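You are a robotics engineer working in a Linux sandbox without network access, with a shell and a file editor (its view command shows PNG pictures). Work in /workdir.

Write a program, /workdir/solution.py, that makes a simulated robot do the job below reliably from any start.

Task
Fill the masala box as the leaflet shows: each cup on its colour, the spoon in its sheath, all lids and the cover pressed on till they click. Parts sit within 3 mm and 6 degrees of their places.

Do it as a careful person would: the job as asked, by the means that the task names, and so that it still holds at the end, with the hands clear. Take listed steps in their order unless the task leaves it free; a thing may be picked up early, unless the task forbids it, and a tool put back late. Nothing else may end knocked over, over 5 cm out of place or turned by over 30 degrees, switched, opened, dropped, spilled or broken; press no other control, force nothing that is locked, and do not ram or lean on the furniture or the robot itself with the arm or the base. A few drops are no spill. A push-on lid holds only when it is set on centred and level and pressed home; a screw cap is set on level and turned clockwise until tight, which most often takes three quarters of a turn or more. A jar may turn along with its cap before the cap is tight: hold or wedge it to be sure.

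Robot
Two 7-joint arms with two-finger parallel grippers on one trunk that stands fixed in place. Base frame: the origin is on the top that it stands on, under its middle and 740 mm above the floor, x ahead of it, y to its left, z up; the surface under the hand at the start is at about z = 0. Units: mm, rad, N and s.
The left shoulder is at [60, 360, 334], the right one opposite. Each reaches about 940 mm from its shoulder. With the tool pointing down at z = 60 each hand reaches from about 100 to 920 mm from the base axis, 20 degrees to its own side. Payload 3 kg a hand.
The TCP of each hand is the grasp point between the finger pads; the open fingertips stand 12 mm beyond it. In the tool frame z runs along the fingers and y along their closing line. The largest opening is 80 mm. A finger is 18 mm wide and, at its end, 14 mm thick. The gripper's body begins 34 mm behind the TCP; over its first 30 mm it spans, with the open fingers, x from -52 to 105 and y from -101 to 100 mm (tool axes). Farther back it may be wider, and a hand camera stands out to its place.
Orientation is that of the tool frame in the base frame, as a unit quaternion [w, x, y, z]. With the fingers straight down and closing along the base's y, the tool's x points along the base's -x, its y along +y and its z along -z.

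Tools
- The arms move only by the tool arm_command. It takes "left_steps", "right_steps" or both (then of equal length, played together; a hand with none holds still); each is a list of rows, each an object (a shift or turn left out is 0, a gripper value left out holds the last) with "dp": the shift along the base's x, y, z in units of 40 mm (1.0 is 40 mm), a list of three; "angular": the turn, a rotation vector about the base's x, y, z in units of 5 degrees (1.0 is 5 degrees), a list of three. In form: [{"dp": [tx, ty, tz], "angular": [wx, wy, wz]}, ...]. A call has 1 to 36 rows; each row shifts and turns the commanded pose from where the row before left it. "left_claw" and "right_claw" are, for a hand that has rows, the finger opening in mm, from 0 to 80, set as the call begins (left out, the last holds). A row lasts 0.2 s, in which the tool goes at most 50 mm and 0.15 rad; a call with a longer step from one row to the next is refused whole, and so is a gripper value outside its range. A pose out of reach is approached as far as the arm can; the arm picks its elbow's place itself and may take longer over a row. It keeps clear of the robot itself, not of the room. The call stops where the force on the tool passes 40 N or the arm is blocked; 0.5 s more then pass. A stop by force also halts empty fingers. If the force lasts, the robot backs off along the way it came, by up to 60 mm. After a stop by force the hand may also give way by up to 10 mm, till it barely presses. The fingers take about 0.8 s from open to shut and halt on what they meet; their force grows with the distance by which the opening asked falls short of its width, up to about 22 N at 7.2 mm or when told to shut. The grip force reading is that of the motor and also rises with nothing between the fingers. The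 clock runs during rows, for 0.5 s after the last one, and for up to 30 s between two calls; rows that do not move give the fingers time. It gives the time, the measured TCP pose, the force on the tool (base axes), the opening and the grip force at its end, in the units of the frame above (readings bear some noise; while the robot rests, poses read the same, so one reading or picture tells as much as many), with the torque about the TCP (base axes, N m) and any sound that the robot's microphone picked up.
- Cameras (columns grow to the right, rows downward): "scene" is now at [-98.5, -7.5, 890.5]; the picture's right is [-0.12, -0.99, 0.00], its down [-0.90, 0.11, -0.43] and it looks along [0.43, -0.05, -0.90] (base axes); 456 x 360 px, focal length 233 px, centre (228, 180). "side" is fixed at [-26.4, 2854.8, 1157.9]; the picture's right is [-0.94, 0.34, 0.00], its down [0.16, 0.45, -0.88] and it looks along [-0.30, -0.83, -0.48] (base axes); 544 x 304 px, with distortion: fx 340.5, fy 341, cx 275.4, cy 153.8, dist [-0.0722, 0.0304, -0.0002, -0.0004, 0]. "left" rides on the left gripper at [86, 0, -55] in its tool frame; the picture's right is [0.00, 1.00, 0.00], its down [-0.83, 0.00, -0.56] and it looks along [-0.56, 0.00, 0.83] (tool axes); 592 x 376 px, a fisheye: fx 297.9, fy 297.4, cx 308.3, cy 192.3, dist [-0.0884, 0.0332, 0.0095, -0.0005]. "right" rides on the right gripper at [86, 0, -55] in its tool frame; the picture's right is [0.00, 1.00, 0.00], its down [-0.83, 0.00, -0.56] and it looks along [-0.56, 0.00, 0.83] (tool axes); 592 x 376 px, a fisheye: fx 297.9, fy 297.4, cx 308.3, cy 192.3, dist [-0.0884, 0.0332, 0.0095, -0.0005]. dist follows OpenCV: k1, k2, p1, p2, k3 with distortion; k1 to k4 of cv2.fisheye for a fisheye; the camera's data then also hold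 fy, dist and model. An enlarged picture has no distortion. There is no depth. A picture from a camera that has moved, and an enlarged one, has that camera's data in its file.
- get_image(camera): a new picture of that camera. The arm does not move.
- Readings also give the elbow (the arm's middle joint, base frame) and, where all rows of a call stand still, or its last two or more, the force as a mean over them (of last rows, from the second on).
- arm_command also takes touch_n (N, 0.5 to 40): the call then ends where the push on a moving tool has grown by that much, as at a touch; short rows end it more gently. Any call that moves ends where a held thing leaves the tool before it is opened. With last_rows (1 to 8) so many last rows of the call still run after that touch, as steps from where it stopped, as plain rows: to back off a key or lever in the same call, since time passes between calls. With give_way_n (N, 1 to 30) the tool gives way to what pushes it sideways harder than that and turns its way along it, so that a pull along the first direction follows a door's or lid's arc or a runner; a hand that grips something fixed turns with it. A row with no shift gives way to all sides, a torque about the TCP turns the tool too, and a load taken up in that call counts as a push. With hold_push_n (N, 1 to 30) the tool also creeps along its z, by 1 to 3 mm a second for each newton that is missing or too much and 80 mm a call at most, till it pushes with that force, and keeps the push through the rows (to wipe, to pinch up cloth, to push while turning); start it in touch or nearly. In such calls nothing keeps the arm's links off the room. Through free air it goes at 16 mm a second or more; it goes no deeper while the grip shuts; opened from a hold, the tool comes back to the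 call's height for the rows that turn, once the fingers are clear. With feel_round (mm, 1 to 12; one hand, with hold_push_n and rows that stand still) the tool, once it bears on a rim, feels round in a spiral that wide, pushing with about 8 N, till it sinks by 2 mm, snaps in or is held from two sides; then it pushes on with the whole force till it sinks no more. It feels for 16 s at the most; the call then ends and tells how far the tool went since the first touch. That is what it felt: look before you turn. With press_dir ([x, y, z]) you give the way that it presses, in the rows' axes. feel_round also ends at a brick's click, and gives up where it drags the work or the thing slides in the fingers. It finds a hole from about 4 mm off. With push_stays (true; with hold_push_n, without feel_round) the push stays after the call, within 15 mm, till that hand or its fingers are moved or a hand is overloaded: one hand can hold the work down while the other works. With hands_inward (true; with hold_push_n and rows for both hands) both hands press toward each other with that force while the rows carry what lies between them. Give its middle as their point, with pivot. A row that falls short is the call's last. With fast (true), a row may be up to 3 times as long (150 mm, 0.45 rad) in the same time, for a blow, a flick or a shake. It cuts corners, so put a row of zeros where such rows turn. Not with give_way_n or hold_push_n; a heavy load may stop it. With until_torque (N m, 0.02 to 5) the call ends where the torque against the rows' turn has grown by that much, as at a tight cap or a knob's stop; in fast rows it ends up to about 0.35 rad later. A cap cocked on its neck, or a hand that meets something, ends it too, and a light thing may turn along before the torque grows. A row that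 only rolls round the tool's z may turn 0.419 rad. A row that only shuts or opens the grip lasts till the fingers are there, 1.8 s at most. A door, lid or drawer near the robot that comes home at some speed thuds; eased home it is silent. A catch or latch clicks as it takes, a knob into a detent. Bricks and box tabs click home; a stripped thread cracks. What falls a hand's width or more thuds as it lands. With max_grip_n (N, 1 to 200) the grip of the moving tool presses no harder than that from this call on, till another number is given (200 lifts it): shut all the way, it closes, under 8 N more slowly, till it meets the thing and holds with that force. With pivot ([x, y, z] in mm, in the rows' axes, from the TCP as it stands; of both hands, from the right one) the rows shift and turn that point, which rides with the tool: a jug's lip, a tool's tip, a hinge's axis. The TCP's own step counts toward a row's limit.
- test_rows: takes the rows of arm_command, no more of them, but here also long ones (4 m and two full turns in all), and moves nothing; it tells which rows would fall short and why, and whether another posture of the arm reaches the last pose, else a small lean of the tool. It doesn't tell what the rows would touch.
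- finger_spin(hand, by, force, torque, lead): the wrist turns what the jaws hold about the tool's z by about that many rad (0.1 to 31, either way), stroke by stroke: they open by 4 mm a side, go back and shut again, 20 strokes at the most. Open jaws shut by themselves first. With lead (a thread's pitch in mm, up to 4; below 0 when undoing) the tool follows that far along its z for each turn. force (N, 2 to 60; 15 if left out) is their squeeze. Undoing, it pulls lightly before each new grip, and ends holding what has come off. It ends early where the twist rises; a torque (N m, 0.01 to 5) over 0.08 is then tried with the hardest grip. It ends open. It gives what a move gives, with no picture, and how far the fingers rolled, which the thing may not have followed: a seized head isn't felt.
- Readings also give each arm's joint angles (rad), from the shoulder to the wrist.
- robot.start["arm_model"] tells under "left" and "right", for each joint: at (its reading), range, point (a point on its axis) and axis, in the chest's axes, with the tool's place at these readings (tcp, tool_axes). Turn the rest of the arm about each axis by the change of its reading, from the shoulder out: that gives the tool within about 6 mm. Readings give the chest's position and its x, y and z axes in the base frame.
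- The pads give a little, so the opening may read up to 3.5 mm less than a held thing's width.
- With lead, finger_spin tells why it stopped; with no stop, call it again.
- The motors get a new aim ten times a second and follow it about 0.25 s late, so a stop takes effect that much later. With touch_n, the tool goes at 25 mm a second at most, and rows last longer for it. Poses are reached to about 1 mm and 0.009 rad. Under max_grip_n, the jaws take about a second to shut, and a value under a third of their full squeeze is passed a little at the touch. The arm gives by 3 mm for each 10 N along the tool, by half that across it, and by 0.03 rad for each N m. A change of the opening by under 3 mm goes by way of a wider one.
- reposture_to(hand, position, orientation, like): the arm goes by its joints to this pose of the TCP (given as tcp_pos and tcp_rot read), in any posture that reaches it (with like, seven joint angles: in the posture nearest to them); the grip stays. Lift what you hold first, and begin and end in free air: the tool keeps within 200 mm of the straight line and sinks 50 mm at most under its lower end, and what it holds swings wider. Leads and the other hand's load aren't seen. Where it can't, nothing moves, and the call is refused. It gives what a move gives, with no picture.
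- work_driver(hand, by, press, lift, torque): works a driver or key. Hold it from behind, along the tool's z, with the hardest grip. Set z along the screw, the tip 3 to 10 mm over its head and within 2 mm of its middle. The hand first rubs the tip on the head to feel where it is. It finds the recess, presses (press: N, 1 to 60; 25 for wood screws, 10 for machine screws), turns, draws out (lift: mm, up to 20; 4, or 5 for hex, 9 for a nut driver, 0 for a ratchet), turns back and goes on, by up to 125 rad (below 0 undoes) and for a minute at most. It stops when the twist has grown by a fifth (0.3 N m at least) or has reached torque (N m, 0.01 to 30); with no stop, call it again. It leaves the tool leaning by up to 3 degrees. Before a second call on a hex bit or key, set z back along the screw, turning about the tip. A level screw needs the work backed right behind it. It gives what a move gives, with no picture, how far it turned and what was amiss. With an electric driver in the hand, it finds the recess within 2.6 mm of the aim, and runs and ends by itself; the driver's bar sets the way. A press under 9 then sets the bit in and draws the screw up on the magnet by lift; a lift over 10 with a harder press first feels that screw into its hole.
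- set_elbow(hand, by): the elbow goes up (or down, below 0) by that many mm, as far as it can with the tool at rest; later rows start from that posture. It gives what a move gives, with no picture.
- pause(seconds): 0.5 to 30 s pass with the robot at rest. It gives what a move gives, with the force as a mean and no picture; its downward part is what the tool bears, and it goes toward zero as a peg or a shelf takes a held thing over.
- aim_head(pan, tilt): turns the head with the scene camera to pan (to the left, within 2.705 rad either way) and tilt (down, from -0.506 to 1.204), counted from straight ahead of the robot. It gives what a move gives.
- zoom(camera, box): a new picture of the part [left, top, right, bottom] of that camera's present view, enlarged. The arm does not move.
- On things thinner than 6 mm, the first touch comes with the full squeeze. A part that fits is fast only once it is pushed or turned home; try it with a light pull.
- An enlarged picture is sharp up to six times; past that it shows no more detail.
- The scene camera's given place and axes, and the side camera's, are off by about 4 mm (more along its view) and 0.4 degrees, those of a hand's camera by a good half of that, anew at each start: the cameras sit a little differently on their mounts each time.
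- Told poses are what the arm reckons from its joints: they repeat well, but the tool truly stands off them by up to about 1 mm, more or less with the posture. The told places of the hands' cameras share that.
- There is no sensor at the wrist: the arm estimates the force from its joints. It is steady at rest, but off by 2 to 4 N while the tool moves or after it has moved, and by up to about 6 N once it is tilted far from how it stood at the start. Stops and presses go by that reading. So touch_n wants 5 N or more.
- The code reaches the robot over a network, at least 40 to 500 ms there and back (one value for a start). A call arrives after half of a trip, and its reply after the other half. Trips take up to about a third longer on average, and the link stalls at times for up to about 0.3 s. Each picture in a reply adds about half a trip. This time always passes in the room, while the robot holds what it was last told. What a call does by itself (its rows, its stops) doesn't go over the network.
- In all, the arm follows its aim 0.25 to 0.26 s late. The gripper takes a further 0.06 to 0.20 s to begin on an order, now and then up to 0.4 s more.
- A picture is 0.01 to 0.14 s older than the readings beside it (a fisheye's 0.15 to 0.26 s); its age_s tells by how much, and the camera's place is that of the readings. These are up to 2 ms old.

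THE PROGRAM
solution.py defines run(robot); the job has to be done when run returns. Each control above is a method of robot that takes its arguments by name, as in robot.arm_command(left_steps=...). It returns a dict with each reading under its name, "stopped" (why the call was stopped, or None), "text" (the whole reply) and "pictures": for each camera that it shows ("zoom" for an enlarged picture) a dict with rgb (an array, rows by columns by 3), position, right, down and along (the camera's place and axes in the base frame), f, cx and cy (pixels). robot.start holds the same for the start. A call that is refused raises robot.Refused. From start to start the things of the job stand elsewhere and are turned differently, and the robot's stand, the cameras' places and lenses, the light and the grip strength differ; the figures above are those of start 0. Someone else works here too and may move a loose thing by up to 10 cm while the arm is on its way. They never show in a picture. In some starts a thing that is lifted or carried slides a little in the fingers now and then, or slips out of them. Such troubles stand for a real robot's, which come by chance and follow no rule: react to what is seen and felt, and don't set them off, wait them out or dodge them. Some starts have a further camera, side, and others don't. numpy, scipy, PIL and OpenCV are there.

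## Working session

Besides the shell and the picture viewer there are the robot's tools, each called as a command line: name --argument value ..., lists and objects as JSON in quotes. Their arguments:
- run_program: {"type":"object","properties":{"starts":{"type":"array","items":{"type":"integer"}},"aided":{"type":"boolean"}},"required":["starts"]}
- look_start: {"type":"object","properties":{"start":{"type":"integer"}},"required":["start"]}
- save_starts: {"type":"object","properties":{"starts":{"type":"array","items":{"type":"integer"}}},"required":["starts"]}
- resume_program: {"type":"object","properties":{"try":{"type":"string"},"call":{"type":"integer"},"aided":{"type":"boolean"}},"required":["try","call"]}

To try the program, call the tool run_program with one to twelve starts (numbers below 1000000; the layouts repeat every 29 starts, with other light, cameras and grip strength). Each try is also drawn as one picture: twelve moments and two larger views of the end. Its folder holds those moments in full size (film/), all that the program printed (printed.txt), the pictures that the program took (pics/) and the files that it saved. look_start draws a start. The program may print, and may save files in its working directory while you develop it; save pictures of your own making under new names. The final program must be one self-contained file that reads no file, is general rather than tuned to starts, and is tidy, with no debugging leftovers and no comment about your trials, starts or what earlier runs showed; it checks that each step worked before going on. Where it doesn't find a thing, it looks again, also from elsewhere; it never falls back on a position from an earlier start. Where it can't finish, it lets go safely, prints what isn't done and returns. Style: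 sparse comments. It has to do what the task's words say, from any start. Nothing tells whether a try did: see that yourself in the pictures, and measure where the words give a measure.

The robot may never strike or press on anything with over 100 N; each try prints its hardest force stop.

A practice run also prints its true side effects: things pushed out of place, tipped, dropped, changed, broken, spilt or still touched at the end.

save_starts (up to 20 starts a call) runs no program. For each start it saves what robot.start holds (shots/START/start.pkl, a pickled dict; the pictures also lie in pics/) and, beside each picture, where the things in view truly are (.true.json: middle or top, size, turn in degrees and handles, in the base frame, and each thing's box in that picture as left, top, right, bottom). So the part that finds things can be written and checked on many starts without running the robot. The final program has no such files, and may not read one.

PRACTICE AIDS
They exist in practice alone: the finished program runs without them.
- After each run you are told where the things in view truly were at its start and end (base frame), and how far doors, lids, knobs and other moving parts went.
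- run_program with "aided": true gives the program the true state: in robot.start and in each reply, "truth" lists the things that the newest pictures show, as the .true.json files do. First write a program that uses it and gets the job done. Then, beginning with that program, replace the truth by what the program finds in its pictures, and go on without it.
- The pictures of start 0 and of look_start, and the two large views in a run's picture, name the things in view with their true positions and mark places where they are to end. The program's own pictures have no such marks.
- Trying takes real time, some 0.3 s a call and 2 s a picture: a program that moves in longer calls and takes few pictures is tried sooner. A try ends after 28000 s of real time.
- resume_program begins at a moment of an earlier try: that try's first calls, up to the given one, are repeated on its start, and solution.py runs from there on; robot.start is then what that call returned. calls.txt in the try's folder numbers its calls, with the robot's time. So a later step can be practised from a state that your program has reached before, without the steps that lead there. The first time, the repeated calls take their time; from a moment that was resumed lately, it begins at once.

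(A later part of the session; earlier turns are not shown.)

```bash
cd /workdir; cat dev/src/00_head.py dev/src/10_view.py dev/src/20_world.py dev/src/22_fit.py
```

```text
"""Fills the masala box: spoon into its sheath, each cup capped and set on its colour, cover on.

Units are mm, rad and N, in the robot's base frame.
"""
from copy import copy
from dataclasses import dataclass, field, replace
from functools import partial
from itertools import islice

import cv2
import numpy as np
from scipy.optimize import linear_sum_assignment
from scipy.sparse.csgraph import dijkstra
from scipy.spatial.transform import Rotation

UP = np.array([0.0, 0.0, 1.0])
DOWN = np.diag([-1.0, 1.0, -1.0])
YAWS = np.radians(np.arange(-180, 180, 20))
RANDOM = np.random.default_rng(0)


class Trouble(Exception):
    """A step did not work; it may be tried again after a new look."""


class NoWay(Trouble):
    """An arm cannot get to where it is wanted."""


class Lost(Trouble):
    """It is not known where a thing is."""


class Missing(Lost):
    """A look over the whole table did not show a thing."""


# ---------------------------------------------------------------- geometry

def unit(v):
    return v / np.linalg.norm(v, axis=-1, keepdims=True)


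def wrap(angle):
    return (angle + np.pi) % (2 * np.pi) - np.pi


def turn(vector):
    return Rotation.from_rotvec(vector).as_matrix()


def rot(axis, angle):
    """Rotation(s) about the x (0), y (1) or z (2) axis."""
    angle = np.asarray(angle, float)
    m = np.zeros(angle.shape + (3, 3))
    i, j = (axis + 1) % 3, (axis + 2) % 3
    m[..., axis, axis] = 1
    m[..., i, i] = m[..., j, j] = np.cos(angle)
    m[..., j, i] = np.sin(angle)
    m[..., i, j] = -np.sin(angle)
    return m


def between(a, b):
    return np.arccos(np.clip(np.sum(unit(a) * unit(b), -1), -1, 1))


def swing(a, b):
    """The smallest rotation that takes one direction to another."""
    about = np.cross(a, b)
    return turn(about / (np.linalg.norm(about) + 1e-12) * between(a, b))


def tool_down(yaw, pitch=0.0):
    """Fingers down; a pitch above 0 raises the camera and turns its view downward."""
    return rot(2, yaw) @ rot(1, pitch) @ DOWN


def apart(a, b):
    return np.linalg.norm((np.asarray(a) - b)[..., :2], axis=-1)


def place(points, origin, axes):
    """Points of a body (k, 3) at one or many poses."""
    return origin[..., None, :] + points @ np.swapaxes(axes, -1, -2)


def ring(radius, height, count):
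    a = np.arange(count) * 2 * np.pi / count
    return np.stack([radius * np.cos(a), radius * np.sin(a), np.full(count, float(height))], -1)


# ---------------------------------------------------------------- pictures

class Lens:
    """A camera at one place."""

    def __init__(self, picture, origin, axes):
        self.origin, self.axes = origin, axes
        self.size = np.array(picture["rgb"].shape[1::-1])
        self.focal = np.array([picture["f"], picture.get("fy", picture["f"])])
        self.centre = np.array([picture["cx"], picture["cy"]]) - 0.5
        self.fisheye = picture["dist"] if picture.get("model") == "fisheye" else None

    def project(self, points):
        local = (points - self.origin) @ self.axes
        across, depth = local[..., :2], local[..., 2:]
        if self.fisheye is None:
            return self.centre + self.focal * across / np.maximum(depth, 1)
        radius = np.linalg.norm(across, axis=-1, keepdims=True) + 1e-9
        angle = np.arctan2(radius, depth)
        return self.centre + self.focal * across / radius * angle * np.polyval([*self.fisheye[::-1], 1], angle ** 2)

    def pixel(self, point):
        """The size of a pixel at this point."""
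        return np.linalg.norm(point - self.origin) / self.focal[0]


class View(Lens):
    """A picture, its edges, and the part of it that is clear of the hand."""

    def __init__(self, picture, origin, axes):
        super().__init__(picture, origin, axes)
        self.rgb = picture["rgb"].astype(np.float32)
        self.clear = np.zeros(self.rgb.shape[:2], np.float32)
        self.clear[3:-3, 3:-3] = 1
        if self.fisheye is not None:
            rows, columns = np.indices(self.clear.shape)
            self.clear[np.hypot(columns - self.centre[0], rows - self.centre[1]) > 0.93 * self.focal[0]] = 0
        self.fields = {}

    def without(self, bodies):
        """The same view, less what these convex bodies hide."""
        view = copy(self)
        view.clear = self.clear.copy()
        for points in bodies:
            ahead = points[between(points - self.origin, self.axes[:, 2]) < 1.3]
            if len(ahead) > 2:
                cv2.fillConvexPoly(view.clear, cv2.convexHull(self.project(ahead).round().astype(np.int32)), 0)
        return view

    @staticmethod
    def sample(image, uv):
        if not uv.size:
            return np.zeros(uv.shape[:-1] + image.shape[2:], np.float32)
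        flat = uv.reshape(-1, 2).astype(np.float32)
        grid = np.pad(flat, ((0, -len(flat) % 256), (0, 0))).reshape(-1, 256, 2)
        values = cv2.remap(image, grid, None, cv2.INTER_LINEAR).reshape(-1, *image.shape[2:])
        return values[:len(flat)].reshape(uv.shape[:-1] + image.shape[2:])

    def colour(self, points):
        return self.sample(self.rgb, self.project(points))

    def shows(self, points):
        return self.sample(self.clear, self.project(points)) > 0.99

    def field(self, blur):
        if blur not in self.fields:
            if 0 not in self.fields:
                self.fields[0] = edge_field(self.rgb)
            self.fields[blur] = widened(self.fields[0], blur)
        return self.fields[blur]


def edge_field(rgb):
    """Thin edges, each as its doubled direction; all that are plain to see count alike."""
    smooth = cv2.GaussianBlur(rgb, None, 0.8)
    gx, gy = (cv2.Sobel(smooth, cv2.CV_32F, *order) / 8 for order in ((1, 0), (0, 1)))
    doubled = np.sum((gx + 1j * gy) ** 2, -1)
    strength = np.abs(doubled)
    normal = np.exp(0.5j * np.angle(doubled))
    rows, columns = np.indices(strength.shape)
    weight = strength / (strength + (0.025 * (smooth.mean(-1) + 40)) ** 2)
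    for side in (1, -1):
        beside = np.dstack([columns + side * normal.real, rows + side * normal.imag]).astype(np.float32)
        weight[strength < cv2.remap(strength, beside, None, cv2.INTER_LINEAR)] = 0
    return np.dstack([weight * (normal ** 2).real, weight * (normal ** 2).imag]).astype(np.float32)


def widened(edges, blur):
    return cv2.GaussianBlur(edges, None, blur) * np.float32(2.5 * blur)


# ---------------------------------------------------------------- the things

# Radius and height of the cylinder round each kind of thing.
SIZE = {"cup": (26.5, 37), "lid": (29.5, 24), "capped": (29.5, 54), "box": (100.5, 66),
        "cover": (105, 36), "spoon": (9, 58), "holder": (9, 20), "spot": (0, 0)}
WORK_AREA = ((40, 800), (-940, 620))
FLOOR_STEP = 5.0
BOARD_TOP = 12.0
LID_ON_CUP = 30.0
COVER_ON_BOX = 57.0
# The leaflet's order and seats, in the box's axes: x points at the sheath.
SEATS = {spice: rot(2, np.radians(angle)) @ [radius, 0, 4] for spice, radius, angle in (
    ("salt", 0, 0), ("chilli", 64, 30), ("pepper", 64, -30), ("cardamom", 64, 90), ("turmeric", 64, -90),
    ("fenugreek", 64, -150), ("coriander", 64, 150))}
SHEATH = np.array([85.8, 0.0, 4.0])
# Colours as log(red / green), log(green / blue), log(brightness).
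SPICE_TINTS = {"salt": (0.03, 0.03, 5.3), "chilli": (1.12, 0.28, 4.9), "pepper": (0.1, 0.05, 3.6),
               "cardamom": (-0.18, 0.68, 4.75), "turmeric": (0.31, 1.75, 5.2), "fenugreek": (0.5, 0.96, 4.9),
               "coriander": (0.31, 0.48, 4.8)}
LEAFLET_HEIGHT = 265.0
LEAFLET_NORMAL = unit(np.array([-LEAFLET_HEIGHT, 0.0, 147.0]))


@dataclass(eq=False)
class Thing:
    """A round thing, told by the middle of its foot and its axes."""
    kind: str
    pos: np.ndarray
    axes: np.ndarray = field(default_factory=lambda: np.eye(3))
    spice: str = None
    score: float = 0.0
    tint: np.ndarray = None

    @property
    def axis(self):
        return self.axes[:, 2]

    def at(self, height):
        return self.pos + height * self.axis

    @property
    def tilt(self):
        return between(self.axis, UP)

    def carried(self, origin, axes):
        """A thing given in these axes, as the base sees it."""
        return replace(self, pos=origin + axes @ self.pos, axes=axes @ self.axes)

    def seen_from(self, origin, axes):
        return replace(self, pos=(self.pos - origin) @ axes, axes=axes.T @ self.axes)

    def hull(self):
        radius, height = SIZE[self.kind]
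        shoulder = height - {"lid": 14, "capped": 14, "cover": 24}.get(self.kind, 0)
        foot = 4.5 if self.kind == "spoon" else radius + 0.5
        return place(np.vstack([ring(foot, 0, 16), ring(radius + 0.5, shoulder, 16), ring(8, height, 8)]), self.pos, self.axes)

    def gap(self, points, slim=False):
        """The distance to the thing; what is slim may reach into the box."""
        radius, height = SIZE[self.kind]
        d = points - self.pos
        h = d @ self.axis
        side = np.sqrt(np.maximum(np.sum(d * d, -1) - h * h, 0)) - radius
        if self.kind == "box" and slim:
            side = np.abs(side + 1) - 1
        gap = np.hypot(np.maximum(side, 0), np.maximum(h - height, 0))
        return gap + np.minimum(np.maximum(side, h - height), 0)


@dataclass
class Room:
    """What the arms have to keep clear of."""
    things: list = field(default_factory=list)
    back_wall: float = 670.0
    right_wall: float = -670.0
    leaflet: tuple = (480.0, -500.0, 250.0)
    floor: np.ndarray = None

    def gap(self, points, skip=(), slim=False):
        x, y, z = np.moveaxis(points, -1, 0)
        front, right, left = self.leaflet
        leaflet = np.max([(points - [front, 0, 0]) @ LEAFLET_NORMAL, right - y, y - left, z - LEAFLET_HEIGHT], 0)
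        gap = np.min([leaflet, self.back_wall - x, y - self.right_wall], 0)
        low = z < 200
        for thing in self.things:
            if thing not in skip:
                gap[low] = np.minimum(gap[low], thing.gap(points[low], slim))
        return gap

    def above_floor(self, points):
        """The height over the table where no board is near, else over a board."""
        if self.floor is None:
            return points[..., 2] - BOARD_TOP
        cell = np.clip(((points[..., :2] - self.floor[0, 0, :2]) / FLOOR_STEP).astype(int), 0, np.array(self.floor.shape[:2]) - 1)
        return points[..., 2] - np.minimum(3 * self.floor[cell[..., 0], cell[..., 1], 2], BOARD_TOP)

    def all(self, kind):
        return [t for t in self.things if t.kind == kind]


# ---------------------------------------------------------------- fitting shapes to pictures

# A shape has rows of point, tangent, the normals of two faces that meet there (none: always seen), and girth.
TOP, OUT, UNDER, IN = np.radians([90, 0, -90, 180])


def circle(radius, height, count, *faces):
    out = ring(1, 0, count)
    normals = [np.cos(face) * out + np.sin(face) * UP for face in (2 * faces)[:2]] or [0 * out] * 2
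    return np.hstack([ring(radius, height, count), np.cross(UP, out), *normals, np.zeros((count, 1))])


def flanks(radius, low, high, count):
    """The two sides of a cylinder, wherever the camera sees them."""
    return np.array([np.r_[height * UP, UP, np.zeros(6), side * radius]
                     for side in (1, -1) for height in np.linspace(low, high, count)])


def bowl_rim(count=32):
    """The upright oval of the spoon's bowl, which is open toward -x."""
    c, s, _ = ring(1, 0, count).T
    return np.stack([0 * c - 2, 8.3 * c, 47 + 11.2 * s, 0 * c, -8.3 * s, 11.2 * c] + [0 * c] * 7, 1)


def raised(shape, offset):
    return shape + np.r_[offset, np.zeros(10)]


LID_TOP = np.vstack([circle(24.65, 10, 40, TOP), circle(28.67, 10, 24, TOP), circle(29.67, 8.6, 32, TOP, OUT),
                     circle(6.7, 23, 20, TOP, OUT)])
SHAPES = {
    "cup": np.vstack([circle(24.55, 37, 40), circle(26.42, 35.8, 40), circle(26.5, 26.4, 24, OUT),
                      circle(26.6, 11.5, 24, OUT), circle(24.6, 30, 20, IN)]),
    "lid": np.vstack([LID_TOP, circle(29.67, 0, 12, OUT), circle(26.9, 1.3, 8, IN)]),
    "capped": np.vstack([raised(LID_TOP, UP * LID_ON_CUP), circle(29.67, LID_ON_CUP, 12, OUT),
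                         circle(26.6, 11.5, 24, OUT), circle(26.3, 0.7, 24, OUT, UNDER),
                         circle(26.6, 26.4, 24, -0.7), flanks(26.6, 2, 18, 5), flanks(6.6, 44, 51, 3)]),
    "cover": np.vstack([circle(93.7, 12, 72), circle(102.3, 12, 36), circle(104.5, 9.3, 60), circle(13, 33, 16)]),
    "rim": np.vstack([circle(98.5, 66, 48), circle(100, 66, 60)]),
    "disc": circle(25.2, 0, 24),
    "sheath": np.vstack([circle(5, 23, 12), circle(8.7, 23, 12)]),
    "holder": np.vstack([circle(9, 20, 32), circle(6.1, 20, 16), circle(9, 0, 12, OUT)]),
    "bowl": bowl_rim(),
    "spoon": np.vstack([bowl_rim(), flanks(4, 1, 25, 13), circle(3.9, 0.3, 48, OUT)]),
}
ALL_ROUND = SHAPES | {
    "lid": np.vstack([SHAPES["lid"], circle(29.6, 0, 28, UNDER), circle(27.7, 0, 32, UNDER), circle(24.5, 8, 24, UNDER),
                      circle(6.7, 9, 10, UNDER), circle(4.7, 7, 10, UNDER)]),
    "capped": np.vstack([raised(LID_TOP, UP * LID_ON_CUP), circle(29.67, LID_ON_CUP, 16, OUT), circle(26.6, 26, 40, -0.3),
                         circle(26.6, 11, 40, OUT), circle(26.4, 2, 24, OUT, UNDER), circle(24.6, 0, 32, OUT, UNDER),
                         flanks(26.7, 3, 25, 8), flanks(29.67, 31, 38, 3), flanks(6.9, 44, 52, 4)]),
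}


def outline(view, shape, pos, axes):
    """A shape's points, their normals across the line of sight, and how well each faces the camera."""
    points, along, *faces = (shape[:, k:k + 3] @ np.swapaxes(axes, -1, -2) for k in (0, 3, 6, 9))
    points, girth = points + pos[..., None, :], shape[:, 12]
    sight = unit(view.origin - points)
    across = np.cross(along, sight)
    facing = np.where(shape[:, 6:12].any(1), 6 * np.max(np.sum(sight * faces, -1), 0) - 0.6,
                      np.where(girth, 3 * np.linalg.norm(across, axis=-1) - 1, 1))
    return points + girth[:, None] * unit(across), unit(across), np.clip(facing, 0, 1)


def pull(view, points, across, blur):
    """For each point: how well it lies on an edge, how far off that edge is, and whether it is in view."""
    uv = view.project(points)
    step = view.project(points + across) - uv
    scale = np.linalg.norm(step, axis=-1)
    normal = step / scale[..., None]
    x, y = normal[..., 0], normal[..., 1]
    edge = view.sample(view.field(blur), uv + np.multiply.outer([-0.7 * blur, 0, 0.7 * blur], normal))
    behind, here, ahead = np.maximum(edge[..., 0] * (x * x - y * y) + edge[..., 1] * 2 * x * y, 0)
    offset = 2.4 * blur * (ahead - behind) / (behind + here + ahead + 0.05) / scale
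    return np.minimum(here, 1), offset, view.sample(view.clear, uv)


def agreement(view, shape, thing, blur=1.0):
    """The share of a shape that lies on edges; it counts less when most of it is out of view."""
    points, across, seen = outline(view, shape, thing.pos, thing.axes)
    match, _, clear = pull(view, points, across, blur)
    return np.sum(seen * clear * match, -1) / np.maximum(np.sum(seen * clear, -1), 0.4 * seen.sum(-1) + 1)


def fit(view, thing, leeway, shape=None, basis=np.eye(3), starts=40):
    """The best pose near a thing's. The leeway is three shifts and three turns along the basis."""
    shape = SHAPES[thing.kind] if shape is None else shape
    leeway, pixel = np.asarray(leeway, float), view.pixel(thing.pos)
    pivot = np.median(shape[:, 2])
    change = RANDOM.uniform(-0.8, 0.8, (starts, 6))
    change[::3, 3:5] = change[0] = 0
    coarse = int(np.clip(np.round(np.log2(leeway[:2].max() / pixel / 4)), 1, 4))
    for blur in 2.0 ** np.r_[coarse:0:-1, 1, 0]:
        for last in (False, False, False, True):
            axes = turn(change[:, 3:] * leeway[3:] @ basis.T) @ thing.axes
            middle = thing.at(pivot) + change[:, :3] * leeway[:3] @ basis.T
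            points, across, seen = outline(view, shape, middle - pivot * axes[..., 2], axes)
            match, offset, clear = pull(view, points, across, blur)
            shown = seen * clear
            if last:
                break
            slope = np.concatenate([across @ basis, np.cross(points - middle[:, None], across) @ basis], -1) * leeway
            weighted = np.swapaxes(slope * (shown * match)[..., None], 1, 2) / (blur * pixel) ** 2
            firmness = weighted @ slope + np.eye(6)
            change += np.linalg.solve(firmness, weighted @ offset[..., None] - change[..., None])[..., 0]
            change = np.clip(change, -1.2, 1.2)
        best = np.argsort(-np.sum(shown * (match - 0.3), 1))[:starts // 4]
        # Rims have several edges side by side: jolt the good poses by about that spacing.
        jolt = np.linalg.solve(np.swapaxes(np.linalg.cholesky(firmness[best]), 1, 2), RANDOM.normal(size=(len(best), 6, 3)))
        jolt *= 0.9 * np.sqrt(np.sum(shown * match, 1))[best, None, None] / (blur * pixel) / 2
        change = np.vstack([change[best], *(change[best] + np.moveaxis(np.clip(jolt, -0.7, 0.7), 2, 0))])
    found = replace(thing, pos=middle[best[0]] - pivot * axes[best[0], :, 2], axes=axes[best[0]])
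    return replace(found, score=agreement(view, shape, found))
```

```bash
cd /workdir; cat dev/src/24_find.py dev/src/26_mount.py dev/src/30_arm.py
```

```text
# ---------------------------------------------------------------- finding things

def tint(rgb):
    red, green, blue = np.moveaxis(np.log(rgb + 8), -1, 0)
    return np.stack([red - green, green - blue, np.log(rgb.max(-1) + 8)], -1)


def floor_kinds(rgb):
    """Where the table and where a board shows."""
    warm, yellow, bright = np.moveaxis(tint(rgb), -1, 0)
    return ((warm < -0.07) & (warm > -0.3) & (yellow > 0.02) & (yellow < 0.26),
            (warm > 0.1) & (warm < 0.38) & (yellow > -0.02) & (yellow < 0.2) & (bright > 3.5) & (bright < 4.85))


def from_above(view, height, step, slant=0.95):
    """A level grid of points under the camera, their colours, and which of them are seen."""
    reach = (view.origin[2] - height) * np.tan(slant)
    x, y = (np.arange(max(low, middle - reach), min(high, middle + reach), step)
            for middle, (low, high) in zip(view.origin, WORK_AREA))
    points = np.stack(np.broadcast_arrays(x[:, None], y, height), -1)
    uv = view.project(points)
    return points, view.sample(view.rgb, uv), (view.sample(view.clear, uv) > 0.99) & (apart(points, view.origin) < reach)


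def peaks(score, least, spacing, most):
    top = (score >= cv2.dilate(score, np.ones((spacing, spacing)))) & (score > least)
    return np.argwhere(top)[np.argsort(-score[top])[:most]]


def ring_places(view, radius, height, least, most):
    """Where a level or tilted ring of this radius may lie."""
    step = 1.5 if radius < 50 else 2.5
    points, rgb, seen = from_above(view, height, step)
    edges = widened(edge_field(rgb) * seen[..., None], 2.0)
    edges /= np.maximum(np.linalg.norm(edges, axis=-1, keepdims=True), 1)
    half, round_, best = int(radius / step) + 3, ring(1, 0, 360)[:, :2], 0
    for squash, angle in [(1, 0)] + [(0.8, a) for a in np.radians([0, 45, 90, 135]) if radius < 50]:
        axes = rot(2, angle)[:2, :2]
        cells = np.round(round_ * [squash, 1] @ axes.T * radius / step).astype(int) + half
        x, y = unit(round_ / [squash, 1] @ axes.T).T
        kernel = np.zeros((2 * half + 1, 2 * half + 1, 2), np.float32)
        np.add.at(kernel, (cells[:, 1], cells[:, 0]), np.stack([x * x - y * y, 2 * x * y], 1) / 360)
        best = np.maximum(best, sum(cv2.filter2D(edges[..., k], -1, kernel[..., k], borderType=cv2.BORDER_CONSTANT)
                                    for k in (0, 1)))
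    return [points[i, j] for i, j in peaks(best * seen, least, 2 * half - 5, most)]


def on_floor(view, point, radius):
    around = point * [1, 1, 0] + ring(radius, 6, 36)
    return np.sum(np.any(floor_kinds(view.colour(around)), 0) & view.shows(around)) > 8


def tint_gap(seen, spice):
    return np.linalg.norm((seen - SPICE_TINTS[spice]) * [1, 0.7, 0.3], axis=-1)


def filling(view, cup):
    """The colour of what is in a cup."""
    return tint(np.median(view.colour(place(np.vstack([ring(r, 31, 24) for r in (9, 13, 16)]), cup.pos, cup.axes)), 0))


def settle(view, thing, leeway, starts=40):
    """Fits a thing that stands on the table, on a board, or tilted on a board's edge."""
    top = np.median(SHAPES[thing.kind][:, 2])
    sight = view.origin - thing.at(top)

    def standing(height):
        return replace(thing, axes=np.eye(3), pos=thing.at(top) + sight * (height + top - thing.at(top)[2]) / sight[2] - top * UP)

    lean = 0.15 if thing.kind == "cover" else 0.5
    loose = [fit(view, guess, [leeway, leeway, rise, lean, lean, 0], starts=starts)
             for guess, rise in ((standing(7.5), 2.5), (thing, 5))]
    fits = [fit(view, standing(height), [leeway, leeway, 0.4, 0, 0, 0], starts=16) for height in (0, BOARD_TOP)]
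    if thing.kind == "cover":
        return max(fits + loose, key=lambda t: t.score)
    return max(fits + [t for t in loose if 0.06 < t.tilt < 0.6], key=lambda t: t.score - 0.02 * (t.tilt > 0))


def as_kind(kind, point, eye):
    """A thing of this kind near the table, its top on the line of sight through a point."""
    top = np.median(SHAPES[kind][:, 2])
    return Thing(kind, point + (eye - point) * (top + 6 - point[2]) / (eye - point)[2] - top * UP)


def small_things(view, kinds):
    """What may be cups, lids or capped cups."""
    for spot in ring_places(view, 26, 25, 0.3, 16):
        if between(view.origin - spot, UP) < 0.8 and on_floor(view, spot, 40):
            best = max((fit(view, as_kind(kind, spot, view.origin), [12, 12, 8, 0.5, 0.5, 0], starts=20) for kind in kinds),
                       key=lambda t: t.score)
            if best.score > 0.55 and view.shows(best.at(20) + ring(28, 0, 20)).mean() > 0.7:
                yield best


def identify(view, thing, kinds):
    """Which of the kinds a small thing is, from an enlarged picture."""
    top = thing.at(np.median(SHAPES[thing.kind][:, 2]))
    guesses = [thing if kind == thing.kind else as_kind(kind, top, view.origin) for kind in kinds]
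    return max((settle(view, guess, 6, 24) for guess in guesses), key=lambda t: t.score)


def hidden_in_box(points, eye, seated):
    """Which points are hidden by the wall or by seated cups; all in the box's axes."""
    def lifted(height):
        return points + (eye - points) * (np.maximum(height - points[..., 2:], 0) / (eye[2] - points[..., 2:]))

    hidden = apart(lifted(66), np.zeros(3)) > 98
    for spice in seated:
        for height in (15, 30, 43):
            hidden |= (points[..., 2] < 30) & (apart(lifted(height), SEATS[spice]) < 29.5)
    return hidden


def box_inside(view, box, seated):
    """The edges in the box that can be seen: free seats and the lids of seated cups."""
    shape = np.vstack([raised(LID_TOP[::2], seat + UP * LID_ON_CUP) if spice in seated
                       else raised(SHAPES["disc"], seat) for spice, seat in SEATS.items()])
    return shape[~hidden_in_box(shape[:, :3], (view.origin - box.pos) @ box.axes, seated)]


def fit_box(view, box, seated, leeway):
    inside = box_inside(view, box, seated)
    box = fit(view, box, leeway, np.vstack([SHAPES["rim"], inside]), starts=16)
    return replace(box, score=min(box.score, agreement(view, inside, box)))


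def measure_box(view, box, seated, offset):
    """The box, placed best at the seat or sheath that has this offset."""
    box = fit_box(view, replace(box, pos=box.pos * [1, 1, 0]), seated, [8, 8, 1, 0, 0, 0.1])
    if box.score < 0.45:
        return None
    if not offset[:2].any():
        return box
    detail = raised(SHAPES["sheath"], SHEATH * [1, 1, 0]) if offset is SHEATH else raised(SHAPES["disc"], offset)
    detail = detail[~hidden_in_box(detail[:, :3], (view.origin - box.pos) @ box.axes, seated)]
    near = fit(view, box, [1.5, 1.5, 0, 0, 0, 0], detail, starts=8) if len(detail) > 10 else box
    return near if near.score > 0.6 else box


def seat_tints(view, box, seated):
    """The colour at each seat that can be seen."""
    eye, tints = (view.origin - box.pos) @ box.axes, {}
    for spice, seat in SEATS.items():
        spots = seat + ring(18, 30 * (spice in seated), 20)
        points = place(spots, box.pos, box.axes)
        seen = view.shows(points) & ~hidden_in_box(spots, eye, seated)
        if seen.sum() > 8:
            tints[spice] = tint(np.median(view.colour(points[seen]), 0))
    return tints


def boxes(view, seated):
    for spot in ring_places(view, 99, 66, 0.3, 2):
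        rim = fit(view, Thing("box", spot * [1, 1, 0]), [12, 12, 3, 0, 0, 0], SHAPES["rim"], starts=8)
        options = []
        for yaw in np.radians(np.arange(0, 360, 6)):
            box = replace(rim, axes=rot(2, yaw))
            gaps = [min(tint_gap(seen, spice), 0.7) for spice, seen in seat_tints(view, box, seated).items()]
            if len(gaps) > 3:
                options.append((np.mean(gaps) - 0.2 * agreement(view, box_inside(view, box, seated), box, 4.0), yaw))
        if options and rim.score > 0.4:
            box = fit_box(view, replace(rim, axes=rot(2, min(options)[1])), seated, [6, 6, 3, 0, 0, 0.15])
            if box.score > 0.45:
                yield box


def covers(view):
    for spot in ring_places(view, 99, 20, 0.3, 2):
        cover = fit(view, Thing("cover", spot - 12 * UP), [14, 14, 8, 0.15, 0.15, 0], starts=20)
        if cover.score > 0.55 and on_floor(view, spot, 60):
            yield cover


def holders(view):
    points, rgb, seen = from_above(view, BOARD_TOP + 20, 1.5, 0.7)
    warm, yellow, bright = np.moveaxis(tint(rgb), -1, 0)
    wood = seen & (warm > 0.08) & (warm < 0.32) & (yellow > 0.22) & (yellow < 0.6) & (bright > 4.5)
    share = [cv2.blur(wood.astype(np.float32), (size, size)) for size in (13, 31)]
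    for i, j in peaks(share[0] - 2 * share[1], 0.12, 21, 5):
        holder = fit(view, Thing("holder", points[i, j] - 20 * UP), [7, 7, 0, 0, 0, 0], starts=12)
        if holder.score > 0.5 and on_floor(view, holder.pos, 20):
            yield holder


def measure_holder(view, thing):
    """The spoon's holder, or the spoon that stands in it."""
    holder = fit(view, replace(thing, kind="holder"), [8, 8, 1, 0, 0, 0], starts=20)
    if holder.score < 0.4:
        return None
    if thing.kind == "holder":
        return holder
    yaws = rot(2, np.radians(np.arange(0, 360, 3)))
    scores = agreement(view, SHAPES["bowl"], replace(holder, axes=yaws), 2.0)
    spoon = replace(holder, kind="spoon", axes=yaws[np.argmax(scores)])
    spoon = fit(view, spoon, [0.7, 0.7, 0.5, 0.03, 0.03, 0.1], SHAPES["bowl"], starts=12)
    return spoon if spoon.score > 0.3 else None


def best_of(sightings, spacing):
    """One thing for each place, from (camera's place, thing) pairs: the clearest sighting of the likeliest kind."""
    def worth(pair):
        return pair[1].score - 0.3 * between(pair[0] - pair[1].pos, UP) ** 2

    things, rest = [], sorted(sightings, key=worth, reverse=True)
    while rest:
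        middle = rest[0][1].at(20)
        same = [pair for pair in rest if apart(pair[1].at(20), middle) < spacing]
        rest = [pair for pair in rest if apart(pair[1].at(20), middle) >= spacing]
        things.append(max(same, key=lambda pair: sum((worth(p) - 0.4) ** 2 for p in same if p[1].kind == pair[1].kind))[1])
    return things


def name_cups(cups, spices):
    """Gives each spice the cup of its colour."""
    if not cups or not spices:
        return []
    cost = np.array([[tint_gap(cup.tint, spice) - 0.3 * cup.score for spice in spices] for cup in cups])
    return [replace(cups[i], spice=spices[j]) for i, j in zip(*linear_sum_assignment(np.minimum(cost, 0.3)))
            if cost[i, j] < 0.3]


def floor_grid():
    x, y = (np.arange(low, high, FLOOR_STEP) for low, high in WORK_AREA)
    return np.stack(np.broadcast_arrays(x[:, None], y, 4.0), -1)


def floor_seen(view):
    return np.array(floor_kinds(view.colour(floor_grid()))) & view.shows(floor_grid())


def map_room(floor, room):
    """Finds the boards, the walls and the leaflet from where table and boards were seen."""
    points = floor_grid()
    x, y = points[:, 0, 0], points[0, :, 1]
    table, board = (cv2.morphologyEx(m.astype(np.uint8), cv2.MORPH_OPEN, np.ones((3, 3))) for m in floor)
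    soft = [cv2.GaussianBlur(m.astype(np.float32), None, 20 / FLOOR_STEP) for m in (table & ~board, board & ~table)]
    room.floor = np.dstack([points[..., :2], BOARD_TOP * (soft[1] + 1e-3) / (soft[0] + soft[1] + 2e-3)])
    free = (table | board) > 0
    room.right_wall = y[np.argmax(free[(x > 150) & (x < 600)].mean(0) > 0.4)]
    room.back_wall = x[np.nonzero(free.sum(1) > 100 / FLOOR_STEP)[0].max(initial=len(x) // 2)]
    for thing in room.things:
        free |= apart(points, thing.pos) < SIZE[thing.kind][0] + 8
    taken = ~free & (x[:, None] > 400) & (x[:, None] < room.back_wall - 60) & (y > room.right_wall + 20) & (y < 480)
    taken = cv2.morphologyEx(taken.astype(np.uint8), cv2.MORPH_OPEN, np.ones((11, 41)))
    count, labels, stats, _ = cv2.connectedComponentsWithStats(taken)
    if count > 1:
        rows, columns = np.nonzero(labels == 1 + np.argmax(stats[1:, cv2.CC_STAT_AREA]))
        room.leaflet = (x[rows.min()] - 5, y[columns.min()] - 10, y[columns.max()] + 10)


def mount_error(shots, box):
    """How a hand camera is shifted and turned on its mount (tool axes), from (view, tool axes) of the empty box."""
    leeway = np.r_[3, 3, 3, 0.006, 0.006, 0.006, 20, 20, 0.1]
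    change, views = np.zeros(9), [copy(view) for view, _ in shots]
    for blur in np.repeat([8.0, 4.0, 2.0, 1.0], 5):
        firmness, force = np.diag(leeway ** -2.0), -change / leeway ** 2
        moved = replace(box, pos=box.pos * [1, 1, 0] + [*change[6:8], 0], axes=rot(2, change[8]) @ box.axes)
        for view, (told, tool) in zip(views, shots):
            view.origin, view.axes = told.origin + tool @ change[:3], turn(tool @ change[3:6]) @ told.axes
            shape = np.vstack([SHAPES["rim"], box_inside(view, moved, ())])
            points, across, seen = outline(view, shape, moved.pos, moved.axes)
            match, offset, clear = pull(view, points, across, blur)
            slope = np.hstack([-across @ tool, -np.cross(points - view.origin, across) @ tool,
                               across[:, :2], np.cross(points - moved.pos, across)[:, 2:]])
            weighted = slope.T * seen * clear * match / (blur * view.pixel(moved.pos)) ** 2
            firmness, force = firmness + weighted @ slope, force + weighted @ offset
        change += np.linalg.solve(firmness, force)
    return change[:6], replace(moved, score=min(agreement(view, SHAPES["rim"], moved) for view in views))
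# ---------------------------------------------------------------- the arms

UPPER_ARM = np.array([82.5, 0.0, 316.0])
FOREARM = np.array([-82.5, 0.0, 384.0])
WRIST_TO_TCP = np.array([-88.0, 0.0, 207.0])
# Balls (x, y, z, radius) round the right arm's shoulder, upper arm, elbow, forearm and wrist; the left mirrors it.
LINK_BALLS = [np.array(b, float) for b in (
    [(0, 60, 0, 62), (0, -60, 0, 62)],
    [(0, 0, 100, 62), (0, 0, 200, 62), (10, 0, 270, 55)],
    [(0, 55, 0, 60), (0, -55, 0, 60), (-72, 0, 40, 55), (-82, 0, 110, 60)],
    [(0, 0, -200, 58), (0, 60, -120, 50), (0, 75, -50, 50), (0, 70, 0, 55)],
    [(0, 0, 0, 52), (-88, 0, -30, 42), (-88, 0, 0, 50), (-88, 0, 60, 47)])]
LINK_RADII = np.concatenate(LINK_BALLS)[:, 3]
WRIST_BALLS = 7
HAND_BODY = np.array(
    [(x, y, z) for x in (-22, 22) for y in np.linspace(-101, 101, 9) for z in (-34, -50, -67, -83, -100)]
    + [(x, y, z) for x, z in ((-37, -40), (-52, -45), (-52, -64), (-52, -83), (94, -48), (107, -67), (70, -65))
       for y in (-18, 0, 18)], float)


def finger_points(opening):
    half = opening / 2
    return np.array([(s * x, t * (half + y), z) for s in (-1, 0, 1) for t in (-1, 1)
                     for x, y, z in ((9, 0, 12), (9, 14, 12), (10, 14, -3), (11, 22, -12), (13, 31, -22))])


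def hand_bodies(opening):
    """Convex bodies round the fingers and the palm."""
    fingers = finger_points(opening)
    fingers = np.vstack([fingers, fingers * [1, 1, 0] - 34 * UP]) * [1.15, 1, 1]
    palm = np.array([(x, y, z) for x in (25, -25) for y in np.linspace(-105, 105, 15) for z in (-30, -60)], float)
    return [palm] + [np.vstack([fingers[s * fingers[:, 1] > 0] + [0, s * y, 1] for y in (-0.5, 2)]) for s in (1, -1)]


class Arm:
    """Kinematics of one arm, with what is known of its hand."""

    def __init__(self, name, model, chest):
        self.name = name
        self.shoulder = np.add(chest, model["point"][0])
        self.low, self.high = np.array(model["range"]).T
        self.sign = np.ones(7)
        self.sign[::2] = np.sign(model["axis"][0][2])
        self.mount = None
        self.load = None
        self.opening = 80.0
        self.rest = None
        self.refused = []

    def forward(self, q):
        """TCP, tool axes and the middles of the link balls for rows of joint angles."""
        q = np.atleast_2d(q) * self.sign
        r1 = rot(2, q[:, 0])
        r3 = r1 @ rot(1, q[:, 1]) @ rot(2, q[:, 2])
        r4 = r3 @ rot(1, q[:, 3])
        r5 = r4 @ rot(2, q[:, 4])
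        r6 = r5 @ rot(1, q[:, 5])
        shoulder = np.tile(self.shoulder, (len(q), 1))
        elbow = shoulder + r3 @ UPPER_ARM
        wrist = elbow + r4 @ FOREARM
        frames = zip(LINK_BALLS, (shoulder, shoulder, elbow, wrist, wrist), (r1, r3, r4, r5, r6))
        balls = np.concatenate([place(b[:, :3] * [1, self.sign[0], 1], origin, axes) for b, origin, axes in frames], 1)
        return wrist + r6 @ WRIST_TO_TCP, r6 @ rot(2, q[:, 6]), balls

    def inverse(self, tcp, axes, roll):
        """Joint angles (4 branches, n, 7) for n poses, each with its last joint given; NaN if none."""
        r6 = axes @ rot(2, -roll)
        reach = tcp - self.shoulder - r6 @ WRIST_TO_TCP
        a, b = np.linalg.norm(UPPER_ARM), np.linalg.norm(FOREARM)
        v6 = np.einsum("nij,ni->nj", r6, reach)
        found = []
        with np.errstate(invalid="ignore"):
            q4 = (np.arccos((np.sum(reach ** 2, -1) - a * a - b * b) / (2 * a * b))
                  + between(UPPER_ARM, UP) + between(FOREARM, UP))
            v4 = rot(1, -q4) @ UPPER_ARM + FOREARM
            for s in (1, -1):
                q6 = s * np.arccos(v4[:, 2] / np.hypot(v6[:, 0], v6[:, 2])) - np.arctan2(v6[:, 0], v6[:, 2])
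                v5 = np.einsum("nij,nj->ni", rot(1, q6), v6)
                q5 = np.arctan2(0, v4[:, 0]) - np.arctan2(v5[:, 1], v5[:, 0])
                r3 = r6 @ rot(1, -q6) @ rot(2, -q5) @ rot(1, -q4)
                for t in (1, -1):
                    found.append(np.stack([
                        np.arctan2(t * r3[:, 1, 2], t * r3[:, 0, 2]), t * np.arccos(r3[:, 2, 2]),
                        np.arctan2(t * r3[:, 2, 1], -t * r3[:, 2, 0]), q4, q5, q6, roll], -1))
        middle = (self.low + self.high) / 2
        return wrap(np.array(found) * self.sign - middle) + middle

    def plain_roll(self, tcp, axes):
        """The last joint's angle that puts the wrist between the shoulder and the tool."""
        outward = np.einsum("nij,ni->nj", axes, (tcp - self.shoulder) * [1, 1, 0])
        return -np.arctan2(-outward[:, 1], -outward[:, 0])

    def slack(self, q):
        return np.nan_to_num(np.minimum(q - self.low, self.high - q).min(-1), nan=-1.0)
```

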